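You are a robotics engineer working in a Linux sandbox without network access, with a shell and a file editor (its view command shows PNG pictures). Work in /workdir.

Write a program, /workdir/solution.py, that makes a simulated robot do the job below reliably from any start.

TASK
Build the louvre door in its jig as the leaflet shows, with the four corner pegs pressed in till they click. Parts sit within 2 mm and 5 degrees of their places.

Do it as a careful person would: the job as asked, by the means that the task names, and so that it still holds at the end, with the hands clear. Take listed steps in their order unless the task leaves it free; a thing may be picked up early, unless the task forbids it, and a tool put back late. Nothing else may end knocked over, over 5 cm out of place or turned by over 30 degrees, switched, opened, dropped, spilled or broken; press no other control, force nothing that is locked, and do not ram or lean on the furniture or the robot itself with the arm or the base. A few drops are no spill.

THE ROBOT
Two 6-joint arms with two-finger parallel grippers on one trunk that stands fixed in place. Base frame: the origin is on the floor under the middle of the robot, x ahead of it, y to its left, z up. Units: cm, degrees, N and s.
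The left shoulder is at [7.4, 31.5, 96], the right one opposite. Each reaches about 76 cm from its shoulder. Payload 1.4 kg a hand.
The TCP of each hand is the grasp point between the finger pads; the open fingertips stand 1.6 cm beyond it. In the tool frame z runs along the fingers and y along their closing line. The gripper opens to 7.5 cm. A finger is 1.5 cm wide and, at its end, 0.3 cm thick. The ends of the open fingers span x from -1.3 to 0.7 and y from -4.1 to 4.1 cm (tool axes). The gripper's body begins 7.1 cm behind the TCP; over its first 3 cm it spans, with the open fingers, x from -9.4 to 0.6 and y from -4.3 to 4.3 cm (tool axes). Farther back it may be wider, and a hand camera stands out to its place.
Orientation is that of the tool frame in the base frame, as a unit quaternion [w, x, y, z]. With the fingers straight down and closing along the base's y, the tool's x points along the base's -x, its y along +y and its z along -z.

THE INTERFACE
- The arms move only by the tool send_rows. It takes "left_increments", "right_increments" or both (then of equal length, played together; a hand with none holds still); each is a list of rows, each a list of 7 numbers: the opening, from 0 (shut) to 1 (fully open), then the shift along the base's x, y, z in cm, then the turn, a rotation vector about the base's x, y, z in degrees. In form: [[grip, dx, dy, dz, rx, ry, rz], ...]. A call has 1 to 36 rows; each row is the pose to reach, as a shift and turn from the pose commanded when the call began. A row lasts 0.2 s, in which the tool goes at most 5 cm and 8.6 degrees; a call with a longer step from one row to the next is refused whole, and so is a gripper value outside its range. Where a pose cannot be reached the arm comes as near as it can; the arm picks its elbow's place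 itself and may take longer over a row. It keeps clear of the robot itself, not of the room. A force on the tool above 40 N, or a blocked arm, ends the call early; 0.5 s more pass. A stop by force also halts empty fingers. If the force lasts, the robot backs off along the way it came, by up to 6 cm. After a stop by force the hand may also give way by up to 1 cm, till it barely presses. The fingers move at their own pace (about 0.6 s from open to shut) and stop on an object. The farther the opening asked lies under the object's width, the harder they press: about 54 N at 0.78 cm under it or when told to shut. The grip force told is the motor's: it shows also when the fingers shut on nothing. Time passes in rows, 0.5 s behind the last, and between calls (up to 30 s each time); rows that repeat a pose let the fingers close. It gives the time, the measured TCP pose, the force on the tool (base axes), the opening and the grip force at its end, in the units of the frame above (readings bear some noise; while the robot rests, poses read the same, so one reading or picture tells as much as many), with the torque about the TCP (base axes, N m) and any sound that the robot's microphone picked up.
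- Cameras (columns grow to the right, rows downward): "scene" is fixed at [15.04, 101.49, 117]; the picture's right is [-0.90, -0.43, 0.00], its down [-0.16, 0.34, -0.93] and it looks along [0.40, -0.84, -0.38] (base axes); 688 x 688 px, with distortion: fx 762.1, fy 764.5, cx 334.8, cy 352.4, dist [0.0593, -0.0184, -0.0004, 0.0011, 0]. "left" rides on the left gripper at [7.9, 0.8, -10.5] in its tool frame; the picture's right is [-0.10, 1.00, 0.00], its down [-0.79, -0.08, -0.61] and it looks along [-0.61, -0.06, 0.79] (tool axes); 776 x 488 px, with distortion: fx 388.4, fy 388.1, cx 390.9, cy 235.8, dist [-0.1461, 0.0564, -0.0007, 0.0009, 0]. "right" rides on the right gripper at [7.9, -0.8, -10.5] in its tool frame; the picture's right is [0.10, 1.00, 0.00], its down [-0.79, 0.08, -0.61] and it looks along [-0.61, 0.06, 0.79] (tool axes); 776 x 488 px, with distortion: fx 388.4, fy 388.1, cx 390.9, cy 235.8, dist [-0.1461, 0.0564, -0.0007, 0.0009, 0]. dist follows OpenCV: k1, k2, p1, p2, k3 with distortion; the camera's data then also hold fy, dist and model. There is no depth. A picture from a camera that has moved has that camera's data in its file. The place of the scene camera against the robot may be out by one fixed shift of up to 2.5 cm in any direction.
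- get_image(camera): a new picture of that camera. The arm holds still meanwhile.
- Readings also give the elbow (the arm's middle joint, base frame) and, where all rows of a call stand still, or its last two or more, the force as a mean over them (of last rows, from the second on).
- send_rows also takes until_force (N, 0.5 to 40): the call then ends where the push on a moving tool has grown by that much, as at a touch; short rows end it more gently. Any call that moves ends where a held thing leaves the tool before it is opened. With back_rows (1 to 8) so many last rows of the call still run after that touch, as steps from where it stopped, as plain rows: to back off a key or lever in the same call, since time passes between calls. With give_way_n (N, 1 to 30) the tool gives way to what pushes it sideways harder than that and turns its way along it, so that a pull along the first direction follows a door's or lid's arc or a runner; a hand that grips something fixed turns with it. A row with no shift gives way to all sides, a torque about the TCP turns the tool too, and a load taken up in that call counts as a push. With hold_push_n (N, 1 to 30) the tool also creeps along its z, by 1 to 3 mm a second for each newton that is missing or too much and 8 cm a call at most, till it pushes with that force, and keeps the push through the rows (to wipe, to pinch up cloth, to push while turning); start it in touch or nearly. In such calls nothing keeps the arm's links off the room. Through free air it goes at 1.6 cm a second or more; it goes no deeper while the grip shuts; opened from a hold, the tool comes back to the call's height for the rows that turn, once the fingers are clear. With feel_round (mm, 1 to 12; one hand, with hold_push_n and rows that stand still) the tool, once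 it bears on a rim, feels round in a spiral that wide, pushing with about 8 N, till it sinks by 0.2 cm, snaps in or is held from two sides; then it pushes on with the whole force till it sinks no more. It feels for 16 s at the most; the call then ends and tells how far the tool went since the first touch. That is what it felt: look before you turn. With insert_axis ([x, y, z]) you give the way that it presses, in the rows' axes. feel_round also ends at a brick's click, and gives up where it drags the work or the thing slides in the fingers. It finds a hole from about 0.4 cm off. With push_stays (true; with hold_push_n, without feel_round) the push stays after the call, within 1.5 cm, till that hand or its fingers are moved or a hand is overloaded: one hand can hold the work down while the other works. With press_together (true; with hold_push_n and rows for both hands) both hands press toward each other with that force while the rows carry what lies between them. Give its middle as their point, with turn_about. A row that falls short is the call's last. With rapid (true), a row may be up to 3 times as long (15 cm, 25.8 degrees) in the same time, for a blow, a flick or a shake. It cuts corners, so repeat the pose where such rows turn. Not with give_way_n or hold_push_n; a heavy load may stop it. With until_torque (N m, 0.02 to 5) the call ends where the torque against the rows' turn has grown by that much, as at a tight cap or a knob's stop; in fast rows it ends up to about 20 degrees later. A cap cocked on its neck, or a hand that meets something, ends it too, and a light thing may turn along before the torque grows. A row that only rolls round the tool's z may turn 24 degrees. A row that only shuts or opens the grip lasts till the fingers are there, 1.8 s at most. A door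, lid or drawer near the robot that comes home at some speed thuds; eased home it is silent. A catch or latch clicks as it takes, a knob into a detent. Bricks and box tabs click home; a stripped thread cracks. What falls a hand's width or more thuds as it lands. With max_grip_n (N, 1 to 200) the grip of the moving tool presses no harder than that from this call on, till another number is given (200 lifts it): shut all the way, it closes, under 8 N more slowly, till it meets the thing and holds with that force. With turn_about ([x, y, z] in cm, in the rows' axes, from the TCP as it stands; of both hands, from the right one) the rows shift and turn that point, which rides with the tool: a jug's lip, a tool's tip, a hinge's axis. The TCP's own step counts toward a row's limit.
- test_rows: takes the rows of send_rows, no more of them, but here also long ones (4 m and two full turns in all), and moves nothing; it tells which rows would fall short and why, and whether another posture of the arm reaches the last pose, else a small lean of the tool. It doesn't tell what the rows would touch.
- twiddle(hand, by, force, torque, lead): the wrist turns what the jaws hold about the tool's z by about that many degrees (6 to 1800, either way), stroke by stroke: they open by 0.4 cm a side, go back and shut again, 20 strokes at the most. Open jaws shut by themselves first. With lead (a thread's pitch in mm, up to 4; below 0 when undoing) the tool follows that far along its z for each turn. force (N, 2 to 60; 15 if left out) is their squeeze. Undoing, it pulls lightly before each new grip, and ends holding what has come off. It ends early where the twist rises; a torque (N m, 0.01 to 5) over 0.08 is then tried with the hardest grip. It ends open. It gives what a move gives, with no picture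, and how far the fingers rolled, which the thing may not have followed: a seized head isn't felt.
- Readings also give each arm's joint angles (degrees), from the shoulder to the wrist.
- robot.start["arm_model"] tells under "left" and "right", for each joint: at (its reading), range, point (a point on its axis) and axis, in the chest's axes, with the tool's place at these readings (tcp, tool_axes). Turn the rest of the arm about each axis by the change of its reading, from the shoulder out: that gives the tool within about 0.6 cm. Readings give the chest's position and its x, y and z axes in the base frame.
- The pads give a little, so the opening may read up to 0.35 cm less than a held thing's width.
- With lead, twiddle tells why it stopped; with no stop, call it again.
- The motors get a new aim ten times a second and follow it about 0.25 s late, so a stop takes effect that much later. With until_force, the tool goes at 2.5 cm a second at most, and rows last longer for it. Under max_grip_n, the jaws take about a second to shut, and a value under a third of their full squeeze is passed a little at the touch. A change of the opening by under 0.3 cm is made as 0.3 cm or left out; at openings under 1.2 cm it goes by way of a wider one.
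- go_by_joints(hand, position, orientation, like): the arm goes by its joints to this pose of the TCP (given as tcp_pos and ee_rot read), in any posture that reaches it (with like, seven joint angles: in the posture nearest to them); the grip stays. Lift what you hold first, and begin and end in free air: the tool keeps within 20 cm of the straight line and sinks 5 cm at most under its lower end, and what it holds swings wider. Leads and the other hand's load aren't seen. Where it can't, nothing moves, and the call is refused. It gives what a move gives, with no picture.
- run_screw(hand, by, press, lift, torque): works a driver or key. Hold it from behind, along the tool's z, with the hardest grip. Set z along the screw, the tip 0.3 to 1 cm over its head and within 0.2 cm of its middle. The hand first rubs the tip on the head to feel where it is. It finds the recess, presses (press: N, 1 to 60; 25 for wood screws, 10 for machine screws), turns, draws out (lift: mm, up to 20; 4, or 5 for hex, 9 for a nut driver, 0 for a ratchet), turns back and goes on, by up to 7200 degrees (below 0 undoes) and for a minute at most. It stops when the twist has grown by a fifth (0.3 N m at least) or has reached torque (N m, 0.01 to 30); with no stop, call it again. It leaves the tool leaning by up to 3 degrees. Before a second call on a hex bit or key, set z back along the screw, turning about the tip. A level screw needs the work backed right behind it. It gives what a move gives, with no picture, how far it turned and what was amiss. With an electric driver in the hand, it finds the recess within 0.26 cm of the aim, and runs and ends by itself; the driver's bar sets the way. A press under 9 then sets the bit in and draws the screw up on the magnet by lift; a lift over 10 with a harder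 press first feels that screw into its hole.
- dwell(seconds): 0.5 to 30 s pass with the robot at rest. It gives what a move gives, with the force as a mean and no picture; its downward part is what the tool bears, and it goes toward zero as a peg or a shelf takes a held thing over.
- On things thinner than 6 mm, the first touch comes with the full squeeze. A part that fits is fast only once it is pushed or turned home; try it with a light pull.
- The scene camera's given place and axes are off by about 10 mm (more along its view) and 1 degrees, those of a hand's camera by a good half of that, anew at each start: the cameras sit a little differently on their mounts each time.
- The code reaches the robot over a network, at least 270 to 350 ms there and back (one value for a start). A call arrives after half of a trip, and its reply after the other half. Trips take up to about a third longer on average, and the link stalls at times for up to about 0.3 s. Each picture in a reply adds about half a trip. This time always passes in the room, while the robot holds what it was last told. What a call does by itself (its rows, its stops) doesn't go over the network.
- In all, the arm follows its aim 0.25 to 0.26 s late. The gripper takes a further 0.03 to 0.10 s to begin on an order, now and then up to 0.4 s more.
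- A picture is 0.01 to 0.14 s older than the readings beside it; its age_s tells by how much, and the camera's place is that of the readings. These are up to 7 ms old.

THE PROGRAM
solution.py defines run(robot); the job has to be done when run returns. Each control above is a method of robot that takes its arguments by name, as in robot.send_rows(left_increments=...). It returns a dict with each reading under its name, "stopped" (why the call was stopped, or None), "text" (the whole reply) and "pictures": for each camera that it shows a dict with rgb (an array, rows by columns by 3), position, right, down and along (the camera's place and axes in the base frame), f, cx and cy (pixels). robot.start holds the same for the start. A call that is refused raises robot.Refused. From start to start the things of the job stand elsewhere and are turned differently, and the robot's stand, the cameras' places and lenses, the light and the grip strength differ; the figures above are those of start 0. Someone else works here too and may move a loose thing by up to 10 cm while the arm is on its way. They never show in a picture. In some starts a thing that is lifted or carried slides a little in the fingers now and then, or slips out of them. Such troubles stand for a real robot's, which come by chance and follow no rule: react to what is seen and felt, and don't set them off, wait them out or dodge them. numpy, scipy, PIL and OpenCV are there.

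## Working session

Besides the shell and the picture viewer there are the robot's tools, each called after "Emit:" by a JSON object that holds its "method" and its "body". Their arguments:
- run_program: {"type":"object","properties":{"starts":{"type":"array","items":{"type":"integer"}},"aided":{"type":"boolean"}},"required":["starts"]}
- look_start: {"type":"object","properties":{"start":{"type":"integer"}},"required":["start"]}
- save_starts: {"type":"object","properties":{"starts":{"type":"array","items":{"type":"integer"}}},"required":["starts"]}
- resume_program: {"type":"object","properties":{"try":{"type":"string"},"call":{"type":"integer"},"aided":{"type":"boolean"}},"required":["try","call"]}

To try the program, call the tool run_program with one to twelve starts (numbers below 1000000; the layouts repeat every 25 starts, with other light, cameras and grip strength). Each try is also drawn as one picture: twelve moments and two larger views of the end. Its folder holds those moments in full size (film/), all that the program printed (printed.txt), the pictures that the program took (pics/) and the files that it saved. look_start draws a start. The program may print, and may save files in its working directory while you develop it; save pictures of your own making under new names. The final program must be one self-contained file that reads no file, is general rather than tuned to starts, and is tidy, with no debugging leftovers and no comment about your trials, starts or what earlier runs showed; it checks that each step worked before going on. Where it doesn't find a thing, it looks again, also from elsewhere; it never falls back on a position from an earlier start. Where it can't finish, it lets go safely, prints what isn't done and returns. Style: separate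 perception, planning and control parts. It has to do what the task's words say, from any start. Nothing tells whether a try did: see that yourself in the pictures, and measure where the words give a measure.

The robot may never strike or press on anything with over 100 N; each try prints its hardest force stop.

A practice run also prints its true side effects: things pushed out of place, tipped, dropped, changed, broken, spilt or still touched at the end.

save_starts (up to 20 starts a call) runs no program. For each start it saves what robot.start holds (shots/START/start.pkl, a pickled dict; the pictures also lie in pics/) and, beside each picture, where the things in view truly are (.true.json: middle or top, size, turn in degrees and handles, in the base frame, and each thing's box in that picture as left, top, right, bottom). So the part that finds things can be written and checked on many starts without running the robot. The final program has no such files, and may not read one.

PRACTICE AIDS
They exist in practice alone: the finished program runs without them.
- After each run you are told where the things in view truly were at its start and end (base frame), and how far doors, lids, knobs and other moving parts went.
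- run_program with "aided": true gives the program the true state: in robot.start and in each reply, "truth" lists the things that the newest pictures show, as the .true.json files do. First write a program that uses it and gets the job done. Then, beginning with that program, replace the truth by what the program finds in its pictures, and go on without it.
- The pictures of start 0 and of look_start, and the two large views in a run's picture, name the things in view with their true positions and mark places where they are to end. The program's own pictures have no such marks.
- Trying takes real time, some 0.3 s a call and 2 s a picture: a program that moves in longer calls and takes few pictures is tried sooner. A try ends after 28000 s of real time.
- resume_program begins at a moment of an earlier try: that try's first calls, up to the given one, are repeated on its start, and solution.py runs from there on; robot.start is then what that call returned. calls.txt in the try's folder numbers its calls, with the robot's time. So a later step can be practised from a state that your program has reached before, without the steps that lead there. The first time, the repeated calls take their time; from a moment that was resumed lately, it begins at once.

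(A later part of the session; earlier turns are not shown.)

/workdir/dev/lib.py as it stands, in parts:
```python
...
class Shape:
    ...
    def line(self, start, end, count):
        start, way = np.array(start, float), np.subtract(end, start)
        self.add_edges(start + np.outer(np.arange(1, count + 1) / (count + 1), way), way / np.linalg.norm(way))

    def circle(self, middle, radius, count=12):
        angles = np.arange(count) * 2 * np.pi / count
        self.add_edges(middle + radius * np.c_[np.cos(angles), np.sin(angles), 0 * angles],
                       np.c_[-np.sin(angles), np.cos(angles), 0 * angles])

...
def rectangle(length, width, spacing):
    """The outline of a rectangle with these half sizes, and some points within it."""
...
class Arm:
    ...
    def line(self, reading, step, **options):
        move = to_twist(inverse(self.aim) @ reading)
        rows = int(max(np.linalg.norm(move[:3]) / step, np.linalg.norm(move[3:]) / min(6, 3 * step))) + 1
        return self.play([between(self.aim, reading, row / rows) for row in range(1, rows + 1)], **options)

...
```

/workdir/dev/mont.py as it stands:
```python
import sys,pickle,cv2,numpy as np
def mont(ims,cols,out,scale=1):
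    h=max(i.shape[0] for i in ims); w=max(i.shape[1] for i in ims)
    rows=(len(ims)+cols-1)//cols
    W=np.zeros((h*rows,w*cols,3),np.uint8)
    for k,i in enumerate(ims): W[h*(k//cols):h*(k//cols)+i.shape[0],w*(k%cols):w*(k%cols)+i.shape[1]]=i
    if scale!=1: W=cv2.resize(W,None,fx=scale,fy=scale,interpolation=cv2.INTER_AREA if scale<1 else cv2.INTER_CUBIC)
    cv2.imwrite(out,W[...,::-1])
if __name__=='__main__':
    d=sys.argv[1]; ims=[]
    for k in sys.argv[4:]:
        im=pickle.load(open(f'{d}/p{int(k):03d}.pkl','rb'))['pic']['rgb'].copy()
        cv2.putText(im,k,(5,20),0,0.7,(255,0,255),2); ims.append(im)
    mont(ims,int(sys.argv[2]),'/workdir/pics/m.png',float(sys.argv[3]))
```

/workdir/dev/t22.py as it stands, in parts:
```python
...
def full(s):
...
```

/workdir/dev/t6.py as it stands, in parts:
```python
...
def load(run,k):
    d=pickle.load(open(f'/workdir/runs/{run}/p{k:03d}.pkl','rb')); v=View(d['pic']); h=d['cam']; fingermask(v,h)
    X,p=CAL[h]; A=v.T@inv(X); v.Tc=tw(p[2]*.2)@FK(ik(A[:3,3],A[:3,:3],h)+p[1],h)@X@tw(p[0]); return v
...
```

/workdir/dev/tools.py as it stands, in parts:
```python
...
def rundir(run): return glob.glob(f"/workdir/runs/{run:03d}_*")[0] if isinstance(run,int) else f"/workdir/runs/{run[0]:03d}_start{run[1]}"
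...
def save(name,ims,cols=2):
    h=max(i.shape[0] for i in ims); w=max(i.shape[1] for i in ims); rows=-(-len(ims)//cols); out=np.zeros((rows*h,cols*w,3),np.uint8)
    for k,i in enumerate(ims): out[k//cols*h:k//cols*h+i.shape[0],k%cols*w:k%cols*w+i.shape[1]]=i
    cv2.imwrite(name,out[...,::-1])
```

```bash
cd /workdir && cat src/e_scene.py src/f_planning.py
```

```text
# ======================================================================================
# Perception: the jig and the parts on the bench
# ======================================================================================

JIG = jig_shape()
CHEST = Blocks.box((-15, -43.8, 79), (16.3, 43.8, 85.2))
ARM_NOISE = spread(0.08, 0.08, 0.08, 0.15, 0.15, 0.15)
PLAY = spread(0.03, 0.03, 0.01, 0.05, 0.03, 0.15)


class Scene:
    """What is known about the bench."""

    def __init__(self, calibration):
        self.calibration, self.parts, self.steps = calibration, [], leaflet_steps()
        self.fixtures = CHEST + Blocks.box((0, -120, 60), (120, 120, BENCH))
        self.red_at_foot = 0.0

    @property
    def jig(self):
        return self.calibration.jig()

    @property
    def seats(self):
        return list(itertools.chain(*self.steps))

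    def door(self, without=None):
        """The jig with the parts in it as one shape."""
        shape = Shape()
        shape.include(JIG, np.eye(4))
        for seat in self.seats:
            if seat.taken is not None and seat is not without and seat.kind is not PEG:
                shape.include(seat.kind.shape, seat.taken)
        return shape

    def keep_off_leaflet(self):
        """The leaflet leans back on a stand behind the jig."""
        foot = shift(self.jig[0, 3] + 19.5, self.jig[1, 3], BENCH) @ turn(y=24)
        self.fixtures += Blocks.box((0, -22, -1), (12, 22, 32), foot)

    def loose(self, without=None):
        return sum((part.blocks for part in self.parts if part is not without), Blocks())

    def obstacles(self, without=None):
        return self.fixtures + self.door().blocks.moved(self.jig) + self.loose(without)

    def known(self, kind):
        return [part for part in self.parts if part.kind is kind]

    def missing(self, kind):
        return kind.count - len(self.known(kind)) - sum(seat.kind is kind and seat.taken is not None for seat in self.seats)

    def arm_doubt(self, view, place):
        """Covariance of a pose in a picture that stems from the arm, as a twist about that pose."""
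        if view.doubt is None:
            view.doubt = self.calibration.tool_spread(view.hand, backward(view.hand, view.reading)) + 2 * ARM_NOISE
        return carry_spread(view.doubt, inverse(place) @ view.tool)

    # ---- the jig

    def find_jig(self, view):
        """Search the whole picture for the jig."""
        self.calibration.hold_jig()
        door = self.door()
        fits = [locate(view, door, guess @ turn(z=180 * ((guess[:3, 0] @ self.jig[:3, 0]) < 0)),
                       self.arm_doubt(view, guess) + spread(1, 1, 0.1, 0.1, 0.1, 3), searches=3)
                for guess in propose([view], (16.1, 13.3), is_jig_green, JIG_FLOOR, 3)]
        fits = [fit for fit in fits if fit.share > 0.55 and fit.count > 90]
        if not fits:
            return None
        fit = max(fits, key=lambda fit: fit.merit)
        self.calibration.forget_jig(fit.pose)
        return self.learn(view, fit)

    def sight_jig(self, view, others=Blocks()):
        """The jig's pose as this picture shows it, or None."""
        self.calibration.loosen_jig(0.03, 0.06)
        fit = locate(view, self.door(), self.jig, self.arm_doubt(view, self.jig), others + self.loose() + CHEST)
        LOG(f"    door v{view.number} n={fit.count} s={fit.share:.2f}", to_twist(inverse(view.tool) @ self.jig @ inverse(fit.pose) @ view.tool))  # dev
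        if fit.share < 0.5 or fit.count < 30:
            return None
        return self.learn(view, fit)

    def learn(self, view, fit):
        tool_in_jig = inverse(fit.pose) @ view.tool
        cov = carry_spread(2 * np.linalg.inv(fit.information + 0.1 * np.eye(6)), inverse(tool_in_jig)) + ARM_NOISE
        self.calibration.learn(view.hand, backward(view.hand, view.reading), tool_in_jig, cov)
        view.tool = self.calibration.truly(view.hand, view.reading)
        return view.tool @ inverse(tool_in_jig)

    def weigh_corners(self, view, jig):
        """Gather evidence on which end of the jig has the red corners."""
        for end, side in itertools.product(BOTH, BOTH):
            points = apply(jig, [(end * 15.3, side * y, 1.0) for y in (9.5, 10.3, 11.0)]
                           + [(end * x, side * 12.3, 1.0) for x in (12.5, 13.3, 14.0)])
            red, green, _ = view.colours(points[view.shows(points)]).T
            self.red_at_foot -= end * np.sum((red - green) / (red + green + 1) - 0.2)

    def sight_seated(self, view, jig, seat, guess, cov, others=Blocks()):
        """Fit a part that lies in the jig; the poses are in the jig's frame."""
        fit = locate(view, seat.kind.shape, jig @ guess, cov, others + self.door(seat).blocks.moved(jig))
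        fit.pose = inverse(jig) @ fit.pose
        return fit

    def sight_guides(self, view, jig, seat, others):
        """The parts that lead another one in have some play in the jig."""
        for guide in seat.guides:
            fit = self.sight_seated(view, jig, guide, guide.taken, PLAY, others)
            if fit.share > 0.6:
                guide.taken = level(fit.pose, guide.nominal[2, 3])

    # ---- loose parts

    def follow(self, part, views, others):
        """Correct a part's pose by each picture that shows it; gives its pose as the last of them shows it."""
        def cover(view):
            return (view.shows(part.spine) / np.linalg.norm(part.spine - view.camera[:3, 3], axis=1)).mean()

        shown = None
        for view in sorted((view for view in views if cover(view) > 0.003), key=cover, reverse=True)[:4]:
            total = part.cov + self.arm_doubt(view, part.pose)
            fit = locate(view, part.kind.shape, part.pose, total, others, searches=1 + 2 * (len(views) == 1))
            move = to_twist(inverse(part.pose) @ fit.pose)
            coloured = part.kind.coloured(view, fit.pose, others)
            part.hits += coloured * fit.count - move @ np.linalg.solve(total, move)
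            part.seen += len(fit.seen)
            if coloured * fit.share > 0.4 and fit.count > 12:
                gain, shown = part.cov @ np.linalg.inv(total), fit
                part.pose = part.pose @ from_twist(gain @ move)
                part.cov, part.looks = part.cov - gain @ (total - fit.cov) @ gain.T, part.looks + 1
        return shown

    def candidates(self, views, kinds, rolls, heights, count):
        """Parts of these like kinds, rolled about their length by one of these angles, that the pictures may show."""
        first, others = kinds[0], self.obstacles()
        length, width, depth = np.take(first.size, [0, 2, 1] if rolls[0] % 180 else [0, 1, 2])
        cov = spread(0.1 * length + 0.3, 0.3, *first.askew, 1 + 10 / length)
        for height, group in itertools.product(heights, [[view] for view in views] if first is PEG else [views]):
            for top in propose(group, (min(length, 11.2), width), first.has_colour, height, count):
                if others.distance(top[None, :3, 3])[0] > 0.2:
                    tries = [Part(kind, top @ shift(z=-depth) @ turn(z=yaw) @ turn(x=roll), carry_spread(cov, turn(x=-roll)))
                             for kind in kinds for roll in rolls for yaw in ((0,) if kind.symmetries[1:] else (0, 180))]
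                    for part in tries:
                        self.follow(part, views, others)
                    yield max(tries, key=lambda part: part.merit)

    def discover(self, views, kinds, rolls, heights):
        """Note the parts of these kinds that are still missing and that the pictures show."""
        missing = sum(map(self.missing, kinds))
        found = self.candidates(views, kinds, rolls, heights, missing + 3) if missing else ()
        for part in sorted(found, key=lambda part: -part.merit):
            if part.share > part.kind.least_share and part.looks >= 2 and self.missing(part.kind) > 0 \
                    and not any(part.overlaps(other) for other in self.parts):
                self.parts.append(part)
                LOG(f"  found {part.kind.name} {part.pose[:3, 3]} yaw {heading(part.pose):.0f} tilt {tilt(part.pose):.0f} share {part.share:.2f}")  # dev

    # ---- the part in the hand

    def sight_held(self, view, kind, held, fresh):
        """A held part's pose in the tool frame; it may have slid in the fingers."""
        steady, slid = spread(0.04, 0.02, 0.04, 0.15, 0.4, 0.15), spread(0.5, 0.04, 0.4, 0.7, 5, 0.7)
        options = []
        for cov, handicap in ((spread(0.25, 0.05, 0.2, 0.7, 2, 0.7) if fresh else steady, 0), (slid, 8)):
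            fit = locate(view, kind.shape, view.tool @ held, carry_spread(cov, inverse(held) @ shift(z=1.0)))
            options.append((fit.merit - handicap, fit))
        fit = max(options, key=lambda option: option[0])[1]
        LOG(f"    held v{view.number} n={fit.count} s={fit.share:.2f}", to_twist(inverse(held) @ inverse(view.tool) @ fit.pose), "SLID" * (fit is options[1][1]))  # dev
        return inverse(view.tool) @ fit.pose if fit.share > 0.45 else None


# ======================================================================================
# Planning: clearances, routes, viewpoints
# ======================================================================================

FINGERTIPS = shift(z=FINGER_TIP)


def pointing(yaw=0.0, pitch=0.0, roll=0.0):
    """Fingers down with the camera on the -x side; a positive pitch lowers the camera's side."""
    return turn(z=yaw) @ turn(x=roll) @ turn(y=180 - pitch)


@functools.cache
def gripper_cloud(opening):
    """Balls that cover the gripper, its camera and the wrist: x, y, z and radius, in the tool frame."""
    balls = []
    along, rear, thick = np.array(FINGER_SECTIONS)[::-1].T
    for z in (1.6, 1.1, 0.6, 0.0, -0.6, -1.2, -2, -3, -4, -5, -6.1):
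        back, out = np.interp(z, along, rear), np.interp(z, along, thick)
        balls += [(x, side * (opening / 2 + y), z, 0.05 * (FINGER_TIP - z))
                  for x in np.linspace(back, FINGER_FRONT, 4) for y in (0, out) for side in BOTH]
    balls += [(x, y, z, 0.7) for x in (0.4, -3, -6, -9.2) for y in (-4.2, 0, 4.2) for z in (-7.2, -10)]
    balls += [(-4.4, 0, -13, 3.6), (-4.4, 0, -17, 5.5), (1, 0, -12, 1.0), (4.5, 0, -11.5, 1.2), (8.3, 0, -11, 2.1)]
    return np.array(balls)


def clearance(tool, opening, obstacles, load=None):
    """The least gap between the obstacles and the gripper, or the points that it carries."""
    balls = gripper_cloud(round(opening, 1))
    if load is not None:
        balls = np.vstack([balls, np.c_[load, np.zeros(len(load))]])
    return (obstacles.near(tool[:3, 3], 26).distance(apply(tool, balls[:, :3])) - balls[:, 3]).min()


def joint_path(hand, stations, step=3.5, swing=6.0):
    """Tool poses, one to a row, that pass through these joint angles."""
    path = []
    for start, end in zip(stations, stations[1:]):
        probes = [forward(hand, joints) for joints in np.linspace(start, end, 7)]
        moves = np.array([to_twist(inverse(a) @ b) for a, b in zip(probes, probes[1:])])
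        rows = 6 * max(np.linalg.norm(moves[:, :3], axis=1).max() / step,
                       np.linalg.norm(moves[:, 3:], axis=1).max() / swing)
        path += [forward(hand, joints) for joints in np.linspace(start, end, int(rows) + 2)[1:]]
    return path


def routes(hand, start, end):
    """Ways from one pose to another, from the shortest to the widest."""
    def raised(tool, height, inward):
        joints = backward(hand, shift(z=height) @ tool)
        joints += np.array([0, -1, 1, 0, 0, 0]) * (inward + max(0, 28 - joints[2]) / 2)
        return np.clip(joints, JOINT_LOW + 2, JOINT_HIGH - 2)

    first, last = backward(hand, start), backward(hand, end)
    yield joint_path(hand, [first, last])
    for height, inward in ((2, 0), (4, 0), (7, 0), (5, 6), (10, 0), (10, 10), (14, 20)):
        yield joint_path(hand, [first, raised(start, height, inward), raised(end, height, inward), last])


def viewpoints(target, distance, yaw, pitch=0.0, roll=0.0):
    """Tool poses whose camera sees the target above the fingertips, from the wanted one outward."""
    options = sorted(itertools.product(range(0, -181, -15), BOTH, range(-30, 51, 5), (1, 0.85, 0.7, 1.2)),
                     key=lambda o: (o[0] / 35) ** 2 + ((o[2] - pitch) / 15) ** 2 + ((o[3] - 1) / 0.2) ** 2)
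    for aside, side, dip, share in options:
        eye_line = shift(*(share * distance * rot(y=-22) @ (0, 0, -1) - (7.9, 0, -10.5)))
        yield pose(target) @ pointing(yaw + side * aside, dip, roll) @ eye_line


# ======================================================================================
# Planning: how to take a part so that it can be put where it is wanted
# ======================================================================================

@dataclasses.dataclass
class Plan:
    cost: float
    hand: str
    part: Part
    held: np.ndarray        # the part's pose in the tool frame
    width: float
    opening: float
    target: np.ndarray      # the part's pose in the jig's frame


def rest_frames(part):
    """Frames in the part whose z points up and whose y crosses it, each with the half width and the half height."""
    length, width, depth = part.kind.size
    if part.kind is not PEG:
        quarter = max(range(4), key=lambda k: (part.pose @ turn(x=90 * k))[2, 2] + 0.3 * (k == 0))
        return [(part.pose @ turn(x=90 * quarter) @ end, *((depth, width) if quarter % 2 else (width, depth)))
                for end in END_FOR_END]
    if abs(part.pose[2, 0]) > 0.7:
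        return [(pose(part.pose[:3, 3], rot(z=yaw)), width, length) for yaw in range(0, 360, 15)]
    spin = np.degrees(np.arctan2(-part.pose[2, 1], part.pose[2, 2]))
    return [(part.pose @ turn(x=spin) @ end, width, depth) for end in END_FOR_END]


def grips(part):
    """Tool poses that take the part from above, with their costs and the width between the fingers."""
    kind, options = part.kind, []
    for (frame, width, height), pitch in itertools.product(rest_frames(part), range(-40, 51 if kind is PEG else 41, 5)):
        standing = kind is PEG and height > width
        corner = max(FINGER_FRONT * np.sin(np.radians(pitch)), -0.72 * np.sin(np.radians(pitch)))
        lowest = max(height - (1.2 if standing else kind.grip_depth), 0.1 - height)
        for change in (0,) if kind is PEG else (0, -1.5, -3, -4.5, 1.2):
            along = 0 if standing else kind.grip_offset + change
            cost = ((pitch + 5) / (60 if kind is PEG else 20)) ** 2 + (change / 1.5) ** 2
            options.append((frame @ shift(-along, 0, lowest + corner) @ pointing(0, pitch) @ shift(z=-FINGER_TIP), cost, 2 * width))
    return map(np.array, zip(*options))


def reach_costs(calibration, hand, tools):
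    """The cost of working near the joints' limits at these poses and just above them."""
    room = np.minimum(calibration.room(hand, tools), calibration.room(hand, shift(z=3) @ tools))
    return np.where((room > 3) & (tools[..., 2, 2] < -0.5), (np.maximum(14 - room, 0) / 5) ** 2, np.inf)


def best_plan(scene, part, targets, extras=None):
    """The best way to move a part to one of these poses in the jig's frame with one grip, or None."""
    obstacles, plans = scene.obstacles(part), []
    picks, costs, widths = grips(part)
    holds = inverse(picks) @ part.pose
    places = scene.jig @ np.array(targets)[None] @ inverse(holds)[:, None]

    @functools.cache
    def at_pick(k):
        gaps = [(clearance(picks[k], widths[k] + 2 * margin, obstacles), margin) for margin in (0.7, 0.5, 0.3)]
        gap, margin = max(gaps, key=lambda entry: min(entry[0] + 0.1, entry[1]))
        return gap, widths[k] + 2 * margin

    def gap_cost(gap):
        return np.inf if gap < 0.02 else 8 * max(0, 0.45 - gap)

    for hand in HANDS:
        total = (costs + reach_costs(scene.calibration, hand, picks))[:, None] + reach_costs(scene.calibration, hand, places)
        total += 0 if extras is None else extras
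        for k, t in np.transpose(np.unravel_index(np.argsort(total, None), total.shape))[:400]:
            if total[k, t] >= min((plan.cost for plan in plans), default=np.inf):
                break
            gap, opening = at_pick(k)
            cost = total[k, t] + gap_cost(gap)
            if cost < np.inf:
                cost += gap_cost(clearance(shift(z=2.0 * (part.kind is PEG)) @ places[k, t], widths[k] + 0.6, obstacles))
                plans += [Plan(cost, hand, part, holds[k], widths[k], opening, targets[t])] * bool(cost < np.inf)
    return min(plans, key=lambda plan: plan.cost, default=None)


def plan_to_seat(scene, part, seat):
    return best_plan(scene, part, [seat.pose @ symmetry for symmetry in seat.kind.symmetries])


def centred(held):
    """A part's pose in the tool frame once the fingers have shut on it."""
    across = max(held[:3, :3].T, key=lambda axis: abs(axis[1]))
    square = pose(matrix=rot(*np.degrees(np.cross(across * np.sign(across[1]), (0, 1, 0))))) @ held
    return shift(y=-square[1, 3]) @ square
```

```bash
cd /workdir && cat src/k_job.py dev/hooks.py dev/x3.py dev/x4.py dev/tools.py dev/build.sh dev/t24.py
```

```text
# ======================================================================================
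# The job
# ======================================================================================

class Job:
    def __init__(self, robot):
        self.robot = robot
        self.calibration = Calibration()
        self.scene = Scene(self.calibration)
        self.arms = {hand: Arm(robot, hand, self.calibration) for hand in HANDS}
        self.busy = set(HANDS)

    def park(self, hand):
        if hand in self.busy:
            side = SIDE[hand]
            self.arms[hand].travel(shift(26, 48 * side, 96) @ pointing(20 * side, 10), self.scene.obstacles(), opening=NARROW)
            self.busy.remove(hand)

    def use(self, hand):
        """This arm, with the other one out of the way."""
        self.park(HANDS[hand == "left"])
        self.busy.add(hand)
        return self.arms[hand]

    def look_at(self, hand, target, distance, yaw, pitch=0.0, roll=0.0):
        arm, obstacles = self.use(hand), self.scene.obstacles()
        for tool in viewpoints(target, distance, yaw, pitch, roll):
            if tool[2, 3] > 85 and joint_room(backward(hand, tool)) > 0 and arm.reaches(tool) \
                    and clearance(tool, NARROW, obstacles) > 2.5:
                arm.travel(tool, obstacles, opening=NARROW)
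                return arm.look()
        raise Trouble("no place to look from")

    def find_jig(self):
        for hand, x, y in (("right", 44, 2), ("left", 40, 10), ("right", 32, -10), ("left", 52, 20), ("right", 52, -15)):
            if self.scene.find_jig(self.look_at(hand, (x, y, JIG_FLOOR), 36, -25 * SIDE[hand], 5)) is not None:
                return
        raise Trouble("the jig was not found")

    def calibrate(self):
        """Find the cameras on the hands, the jig, and the errors of both arms."""
        for hand, arm in self.arms.items():
            wide = (self.robot.start["pictures"][hand], arm.width)
            self.park(hand)
            arm.find_camera([wide, (arm.look().picture, arm.width)])
        self.find_jig()
        self.scene.keep_off_leaflet()
        for hand in ("right", "left"):
            side = SIDE[hand]
            for x, y, distance, yaw, pitch, roll in ((-4, 0, 30, -25, 10, 0), (-5, 4, 27, -90, 10, -20), (4, 4, 25, -85, 20, 30),
                                                     (-3, 0, 26, 10, 30, 0), (-8, 6, 24, 40, -5, 0)):
                target = self.scene.jig[:3, 3] + (x, y * side, 0)
                view = self.look_at(hand, target, distance, yaw * side, pitch, roll * side)
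                jig = self.scene.sight_jig(view)
                if jig is not None:
                    self.scene.weigh_corners(view, jig)
        if self.scene.red_at_foot < 0:
            self.calibration.state[-1] += 180

    # ---- finding the parts

    def survey(self, hand, stations):
        """Pictures from stations given as place from the jig, distance, yaw and pitch."""
        views = []
        for x, y, *how in stations:
            with contextlib.suppress(Trouble):
                views.append(self.look_at(hand, (max(self.scene.jig[0, 3] + x, 26), self.scene.jig[1, 3] + y, 76), *how))
        return views

    def survey_right(self):
        views = self.survey("right", ((-15, -22, 34, 0), (0, -22, 34, 0), (14, -22, 34, 0, 10), (14, -45, 34, 0, 10),
                                      (0, -45, 34, 0), (-15, -45, 34, 0), (0, -36, 32, 80), (0, -22, 28, 80, 10)))
        self.scene.discover(views, [RAIL, LEFT_STILE, RIGHT_STILE], (0,), (77.7, 76.8))
        self.scene.discover(views, [TRAY], (0,), (75.9,))
        self.scene.discover(views, [PEG], (0,), (75.4,))

    def survey_left(self):
        views = self.survey("left", ((-10, 32, 34, 0), (6, 32, 34, 0), (0, 44, 32, -80), (0, 25, 30, -80)))
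        self.scene.discover(views, [STRIP], (0, 180, 40, -40), (76.9, 76, 75))
        self.scene.discover(views, [SLAT], (0,), (77.7,))

    # ---- moving one part

    def pick(self, plan):
        """Take the part and lift it; from then on plan.held is its pose in the tool frame."""
        scene, part, arm = self.scene, plan.part, self.use(plan.hand)
        arm.travel(shift(z=4.5) @ part.pose @ inverse(plan.held), scene.obstacles(), opening=plan.opening)
        view = arm.look()
        fit = scene.follow(part, [view], scene.obstacles(part))
        if fit is None or fit.share < part.kind.least_share:
            scene.parts.remove(part)
            raise Trouble(f"the {part.kind.name} is not where it was")
        LOG(f"    part v{view.number} n={fit.count} s={fit.share:.2f}", to_twist(inverse(part.pose) @ fit.pose))  # dev
        tool = fit.pose @ inverse(plan.held)
        arm.move(shift(z=part.kind.grip_depth + 0.5) @ tool)
        arm.settle(shift(z=part.kind.grip_depth + 0.5) @ tool, tolerance=0.18)
        arm.move(tool, step=0.8)
        arm.settle(tool, tolerance=0.2, tries=2)
        LOG("    at grip", to_twist(inverse(tool) @ arm.tool))  # dev
        plan.held = inverse(arm.tool) @ fit.pose
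        arm.grip(0)
        LOG(f"    width {arm.width:.2f}")  # dev
        scene.parts.remove(part)
        if abs(arm.width - plan.width + 0.12) > 0.3:
            arm.grip(plan.opening)
            arm.move(shift(z=4.5) @ tool)
            raise Trouble(f"the grip missed the {part.kind.name}")
        plan.held = centred(plan.held)
        arm.move(shift(z=4.5) @ tool, step=1.2)
        self.check_held(arm, plan, arm.look(), fresh=True)

    def check_held(self, arm, plan, view, fresh=False):
        held = self.scene.sight_held(view, plan.part.kind, plan.held, fresh) if arm.width > plan.width - 0.4 else None
        if held is None:
            raise Trouble(f"the {plan.part.kind.name} is not in the hand")
        plan.held = held

    def sight_seat(self, arm, plan, seat):
        """Look at the held part and at the door; gives the tool pose at which the part is in its seat."""
        view = arm.look()
        self.check_held(arm, plan, view)
        load = plan.part.kind.shape.blocks.moved(view.tool @ plan.held)
        jig = self.scene.sight_jig(view, load)
        if jig is None:
            raise Trouble("the jig is not where it was")
        self.scene.sight_guides(view, jig, seat, load)
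        return jig, jig @ seat.turned_like(seat.pose, plan.target) @ inverse(plan.held)

    def insert(self, plan, seat):
        scene, arm, kind = self.scene, self.arms[plan.hand], plan.part.kind
        way, load = scene.jig[:3, :3] @ seat.way, apply(plan.held, kind.corners)
        goal = scene.jig @ plan.target @ inverse(plan.held)
        arm.travel(shift(*-way * (seat.entry + 1.5)) @ goal, scene.obstacles(), load=apply(plan.held, kind.shape.points[::3]))

        def off(jig, goal):  # dev
            t = goal @ plan.held  # dev
            return np.r_[jig[:3, :3].T @ ((arm.tool @ plan.held)[:3, 3] - t[:3, 3]), jig[:3, :3].T @ rotvec((arm.tool @ plan.held)[:3, :3] @ t[:3, :3].T)]  # dev

        jig, goal = self.sight_seat(arm, plan, seat)
        for attempt in range(10):
            load = apply(plan.held, kind.corners)
            mouth = shift(*-way * (seat.entry + 0.35)) @ goal
            arm.move(mouth, step=0.8)
            arm.settle(mouth, load, tolerance=0.15, tries=5)
            LOG("   mouth  ", off(jig, goal))  # dev
            arm.move(shift(*way * 0.7) @ goal, step=0.4)
            LOG("   pushed ", off(jig, goal))  # dev
            jig, goal = self.sight_seat(arm, plan, seat)
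            LOG("   seen   ", off(jig, goal))  # dev
            if arm.miss(goal, load) < 0.25:
                break
        else:
            raise Trouble(f"the {seat.name} does not go in")
        arm.move(arm.tool)
        arm.grip(plan.width + 0.8)
        arm.move(shift(*-way * 4) @ goal, step=1.0)
        seat.taken = seat.turned_like(seat.pose, plan.target)
        view = arm.look()
        jig = scene.sight_jig(view)
        fit = scene.sight_seated(view, jig, seat, seat.taken, spread(0.15, 0.15, 0.2, 1.5, 0.7, 0.7))
        LOG(f"  RESULT {seat.name} tries {attempt + 1} s={fit.share:.2f}", to_twist(inverse(seat.turned_like(seat.nominal, fit.pose)) @ fit.pose))  # dev
        seat.taken = level(fit.pose, seat.nominal[2, 3]) if kind is not SLAT and kind is not PEG else fit.pose


# ---- development hooks
import pickle, time
np.set_printoptions(precision=2, suppress=True, linewidth=200)
class Counter:
    def __init__(s, robot): s._r=robot; s.n=0; s.t=0
    def __getattr__(s, k):
        f=getattr(s._r,k)
        if k in('start','Refused'): return f
        def g(**kw):
            s.n+=1; r=f(**kw); s.t=r.get('time',s.t)
            if r.get('stopped'): LOG('   STOP',s.n,r['stopped'][:150])
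            for key in r:
                if 'sound' in key or 'reach' in key: LOG('   NOTE',s.n,key,r[key])
            return r
        return g
VIEWS=[0]
_look=Arm.look
def look(self):
    v=_look(self); v.number=VIEWS[0]; VIEWS[0]+=1
    d={k:x for k,x in v.picture.items() if k!='rgb'}
    d['png']=cv2.imencode('.png',v.rgb)[1]
    pickle.dump(dict(pic=d,tool=v.tool,mount=v.mount,opening=self.width,hand=v.hand,reading=v.reading,call=self.robot.n,cal=(self.calibration.state.copy(),self.calibration.cov.copy())),open(f'v{v.number:03d}.pkl','wb'))
    return v
Arm.look=look
LOGF=open('log.txt','w'); ROBOT=[None]
def LOG(*a): print(f'[{ROBOT[0].n}]',*a,file=LOGF,flush=True)
_ci=Counter.__init__
def ci(s,robot): _ci(s,robot); ROBOT[0]=s
Counter.__init__=ci
def run(robot):
    robot=Counter(robot); job=Job(robot); job.calibrate(); job.survey_right(); sc=job.scene
    for seat in sc.steps[0]+sc.steps[1]:
        plan=min(filter(None,(plan_to_seat(sc,p,seat) for p in sc.known(seat.kind))),key=lambda p:p.cost)
        LOG('==',seat.name,plan.hand,round(plan.cost,1),round(plan.opening,1))
        job.pick(plan); job.insert(plan,seat)
    for h in HANDS: job.park(h)
def run(robot):
    robot=Counter(robot); job=Job(robot); rng=np.random.default_rng(1); D={}
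    for h in HANDS: job.park(h)
    for h,P in (('left',shift(42,22,90)@pointing(0,5)),('right',shift(38,2,90)@pointing(90,20))):
        arm=job.use(h); arm.travel(P,job.scene.obstacles()); q0=backward(h,arm.aim); q=q0.copy(); rec=[]
        for k in range(110):
            if k<70: q=q+rng.normal(0,1,6)*rng.choice([.15,.4,1.,2.],6)*(rng.random(6)<.7)-.15*(q-q0)
            else: q=backward(h,shift(z=-.3 if (k//10)%2 else .3)@forward(h,q))
            n=1 if k%2 else 3
            path=joint_path(h,[backward(h,arm.aim),q]) if n==1 else [forward(h,x) for x in np.linspace(backward(h,arm.aim),q,4)[1:]]
            arm.play(arm.bridge(path)); r=arm.reply
            rec.append((q.copy(),np.array(r[h+'_joint angles']),backward(h,arm.reading),r['time'],r[h+'_contact_force']))
            if k%25==24:
                r=robot.dwell(seconds=3); arm.note(r); rec.append((q.copy(),np.array(r[h+'_joint angles']),backward(h,arm.reading),r['time'],r[h+'_contact_force']))
        D[h]=rec
    pickle.dump(D,open('d.pkl','wb'))
import sys,pickle,glob,json,time
sys.path.insert(0,'/workdir/dev')
from lib import *
import lib
from mont import mont
np.set_printoptions(precision=2,suppress=True,linewidth=200)
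def q2R(q): return Rotation.from_quat([q[1],q[2],q[3],q[0]]).as_matrix()
def start(s): return pickle.load(open(f'/workdir/shots/{s}/start.pkl','rb'))
def given_mount(st,h): return inverse(pose(st[h+'_tcp_pos'],q2R(st[h+'_ee_rot'])))@picture_pose(st['pictures'][h])
def draw(v,shape,T,fit=None,z=1,im=None,others=None,gamma=1,col=(0,0,255)):
    if im is None:
        im=v.rgb if gamma==1 else (255*(v.rgb/255.)**gamma).astype(np.uint8)
        im=cv2.resize(im,None,fx=z,fy=z,interpolation=cv2.INTER_CUBIC)
    seen,pts,px,al=visible_edges(v,shape,T,others)
    hit=dict(zip(fit.seen,fit.hits)) if fit is not None else None
    for i,p,t,fr in zip(seen,(px+.5)*z-.5,al*max(2,z),v.free[v.indices(px)]):
        if not fr: continue
        c=col if hit is None or hit.get(i,False) else (255,0,255)
        cv2.line(im,tuple(((p-t)*16).astype(int)),tuple(((p+t)*16).astype(int)),c,1,cv2.LINE_AA,4)
    return im
def fit_params(items,P,keys,reach=3,iters=6,verbose=True):
    """items: dicts with view, build(P), pose, guess, cov, others."""
    for it in range(iters):
        H=np.eye(len(keys))*2.;b=np.zeros(len(keys))
        for d in items:
            v=d['view'];S=d['build'](P)
            f=refine_pose(v,S,d['pose'],d['guess'],d['cov'],d.get('others'),(reach,)); d['pose']=T=f.pose; d['fit']=f
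            seen,pts,px,al=visible_edges(v,S,T,d.get('others')); k=v.free[v.indices(px)]; seen,pts,px,al=seen[k],pts[k],px[k],al[k]
            if len(seen)<6: continue
            n,off,st=edge_peaks(v,px,al,reach); ap=np.sqrt(st)*np.exp(-.5*(off/(reach*.5))**2); j=ap.argmax(1); r=np.arange(len(j)); e=off[r,j]
            w=(ap[r,j]>1e-3)/(1+(e/(reach/3))**2)**2
            eye=(inverse(T)@v.camera)[:3,3]
            Jp=np.stack([((v.pixels(apply(T@from_twist(s),pts))-px)*n).sum(1) for s in np.eye(6)*.01],1)/.01
            Jm=np.stack([((v.pixels(apply(T,d['build']({**P,k:P[k]+.01}).edges(eye)[0][seen]))-px)*n).sum(1) for k in keys],1)/.01
            K0=np.linalg.inv(d['cov']); A=Jp.T@(Jp*w[:,None])+K0; B=Jp.T@(Jm*w[:,None]); K=np.linalg.solve(A,B)
            H+=Jm.T@(Jm*w[:,None])-B.T@K; b+=Jm.T@(w*e)-K.T@(Jp.T@(w*e)-K0@to_twist(inverse(d['guess'])@T))
        for k,x in zip(keys,np.linalg.solve(H,b)): P[k]+=float(x)
    if verbose: print({k:round(P[k],3) for k in keys},'share',np.mean([d['fit'].share for d in items]).round(2))

def fit_groups(groups,P,keys,reach=3,iters=6,prior=2.):
    """groups: dicts with pose, guess, cov, looks=[(view, build, others)]"""
    n=len(keys)
    for it in range(iters):
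        H=np.eye(n)*prior;b=np.zeros(n);back=[];res=[]
        for g in groups:
            T=g['pose'];K0=np.linalg.inv(g['cov']);A=K0.copy();B=np.zeros((6,n));a=-K0@to_twist(inverse(g['guess'])@T)
            for v,build,others in g['looks']:
                S=build(P); seen,pts,px,al=visible_edges(v,S,T,others); k=v.free[v.indices(px)]; seen,pts,px,al=seen[k],pts[k],px[k],al[k]
                if len(seen)<6: continue
                nn,off,st=edge_peaks(v,px,al,reach); ap=np.sqrt(st)*np.exp(-.5*(off/(reach*.5))**2); j=ap.argmax(1); r=np.arange(len(j)); e=off[r,j]
                ok=ap[r,j]>1e-3; w=ok/(1+(e/(reach/3))**2)**2; res.append(np.where(ok,e,9))
                eye=(inverse(T)@v.camera)[:3,3]
                Jp=np.stack([((v.pixels(apply(T@from_twist(s),pts))-px)*nn).sum(1) for s in np.eye(6)*.01],1)/.01
                Jm=np.stack([((v.pixels(apply(T,build({**P,k:P[k]+.01}).edges(eye)[0][seen]))-px)*nn).sum(1) for k in keys],1)/.01 if n else np.zeros((len(e),0))
                A+=Jp.T@(Jp*w[:,None]);B+=Jp.T@(Jm*w[:,None]);a+=Jp.T@(w*e);H+=Jm.T@(Jm*w[:,None]);b+=Jm.T@(w*e)
            K=np.linalg.solve(A,B);H-=B.T@K;b-=K.T@a;back.append((np.linalg.solve(A,a),K))
        d=np.linalg.solve(H,b)
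        for k,x in zip(keys,d): P[k]+=float(x)
        for g,(x,K) in zip(groups,back): g['pose']=g['pose']@from_twist(x-K@d)
    e=np.concatenate(res); sd=np.sqrt(np.diag(np.linalg.inv(H)))
    print(' '.join(f'{k}={P[k]:.3f}({s:.2f})' for k,s in zip(keys,sd)),'share',np.mean(np.abs(e)<1.3).round(2),'rms',np.sqrt(np.mean(e[np.abs(e)<1.3]**2)).round(2))
def rec(run,k): return pickle.load(open(glob.glob(f'/workdir/runs/{run:03d}_*')[0]+f'/p{k:03d}.pkl','rb'))
def read_tool(r):
    h=r['cam']; return pose(r['read'][h+'_tcp_pos'],q2R(r['read'][h+'_ee_rot']))
def true_mount(s,h):
    st=start(s); X=given_mount(st,h); c=carry_spread(spread(.3,.3,.8,.35,.35,.35),X)
    f=locate(View(st['pictures'][h],np.eye(4),X),finger_shape(h,st[h+'_gripper_width']),np.eye(4),c,searches=4)
    return inverse(f.pose)@X
def run_views(run,s,ks):
    M={h:true_mount(s,h) for h in HANDS}; out={}
    for k in ks:
        r=rec(run,k); h=r['cam']; out[k]=View(r['pic'],picture_pose(r['pic'])@inverse(given_mount(start(s),h)),M[h],r['read'][h+'_gripper_width'])
    return out
def truth(s):
    th={}
    for c in ['scene','right','left']:
        for t in json.load(open(f'/workdir/shots/{s}/pics/000_{c}.true.json'))['things']: th[(t['name'],tuple(t['centre']))]=t
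    return [t for k,t in sorted(th.items())]
def true_pose(t): return pose((*t['centre'][:2],t['foot_top_z'][0]),rot(z=t['yaw']+(90 if t['size'][1]>t['size'][0] else 0)))
def crop(v,box,z,gamma=1):
    x0,y0,x1,y1=box; return cv2.resize((255*(v.rgb[y0:y1,x0:x1]/255.)**gamma).astype(np.uint8),None,fx=z,fy=z,interpolation=cv2.INTER_CUBIC)
def rundir(run): return glob.glob(f"/workdir/runs/{run:03d}_*")[0] if isinstance(run,int) else f"/workdir/runs/{run[0]:03d}_start{run[1]}"
def load_view(run,k):
    d=pickle.load(open(rundir(run)+f'/v{k:03d}.pkl','rb')); p=dict(d['pic']); p['rgb']=cv2.imdecode(p.pop('png'),1)
    v=View(p,d['tool'],d['mount'],d['opening'],d['hand'],d['reading']); v.rec=d; v.number=k; return v
def save(name,ims,cols=2):
    h=max(i.shape[0] for i in ims); w=max(i.shape[1] for i in ims); rows=-(-len(ims)//cols); out=np.zeros((rows*h,cols*w,3),np.uint8)
    for k,i in enumerate(ims): out[k//cols*h:k//cols*h+i.shape[0],k%cols*w:k%cols*w+i.shape[1]]=i
    cv2.imwrite(name,out[...,::-1])
#!/bin/bash
# usage: build.sh [extra files appended]
cd /workdir; (cat src/[a-z]_*.py; echo 'def LOG(*a): pass') > dev/lib.py; cat dev/lib.py "$@" > solution.py
from tools import *
import matplotlib; matplotlib.use('Agg'); import matplotlib.pyplot as plt
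fig,ax=plt.subplots(6,4,figsize=(20,15))
for c,(s,h) in enumerate([(20,'left'),(20,'right'),(6,'left'),(6,'right')]):
    R=pickle.load(open(rundir((11,s))+'/d.pkl','rb'))[h]; q=np.array([r[0] for r in R]); m=np.array([r[2] for r in R])
    dq=np.diff(q,axis=0); dm=np.diff(m,axis=0); e=(m-q)[1:]
    for j in range(6):
        ax[j,c].scatter(dm[:69,j],e[:69,j],s=10); ax[j,c].scatter(dm[69:,j],e[69:,j],s=10,c='r'); ax[j,c].set_title(f'{s} {h} j{j+1}'); ax[j,c].grid()
plt.tight_layout(); plt.savefig('/tmp/a.png',dpi=75)
```

View /workdir/start0/pics/000_scene.png

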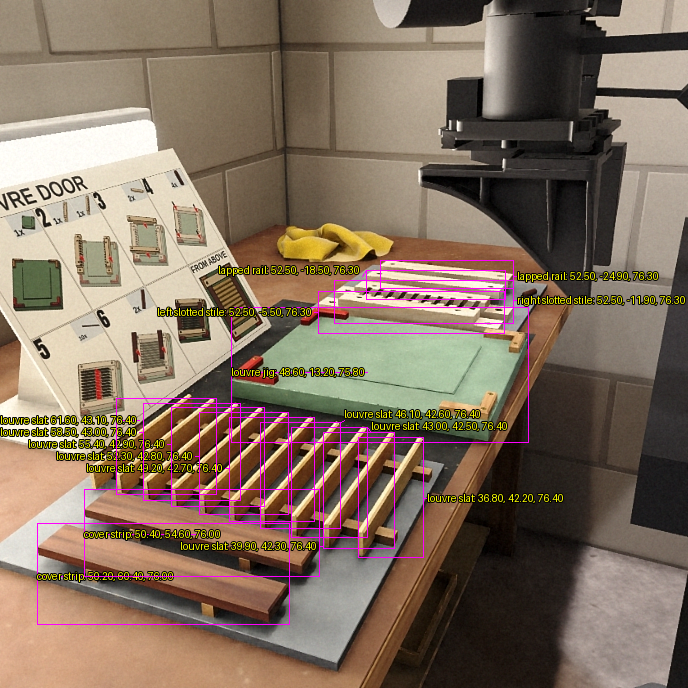

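```bash
cd /workdir && dev/build.sh && cd dev && cat > t24.py <<'E'
from tools import *
def plot(xs,ys,cols,w=330,h=200,title=''):
    im=np.full((h,w,3),255,np.uint8); X=np.abs(xs).max()*1.05+1e-6; lo,hi=ys.min()-.05,ys.max()+.05
    f=lambda x,y:(int((x/X+1)/2*w),int(h-(y-lo)/(hi-lo)*h))
    cv2.line(im,f(0,lo),f(0,hi),(200,200,200)); cv2.line(im,f(-X,0),f(X,0),(200,200,200))
    for x,y,c in zip(xs,ys,cols): cv2.circle(im,f(x,y),2,c,-1)
    cv2.putText(im,f'{title} X{X:.1f} y[{lo:.2f},{hi:.2f}]',(3,12),0,.4,(0,0,0)); cv2.rectangle(im,(0,0),(w-1,h-1),(0,0,0)); return im
ims={}
for c,(s,h) in enumerate([(20,'left'),(20,'right'),(6,'left'),(6,'right')]):
    R=pickle.load(open(rundir((11,s))+'/d.pkl','rb'))[h]; q=np.array([r[0] for r in R]); m=np.array([r[2] for r in R])
    dq=np.diff(q,axis=0); dm=np.diff(m,axis=0); e=(m-q)[1:]
    for j in range(6):
        ims[j,c]=plot(dq[:,j],e[:,j],[(0,0,255) if k<72 else (255,0,0) for k in range(len(e))],title=f'{s}{h[0]} j{j+1}')
save('/tmp/a.png',[ims[k] for k in sorted(ims)],4)
E
python3 t24.py
```

```text
(no output)
```

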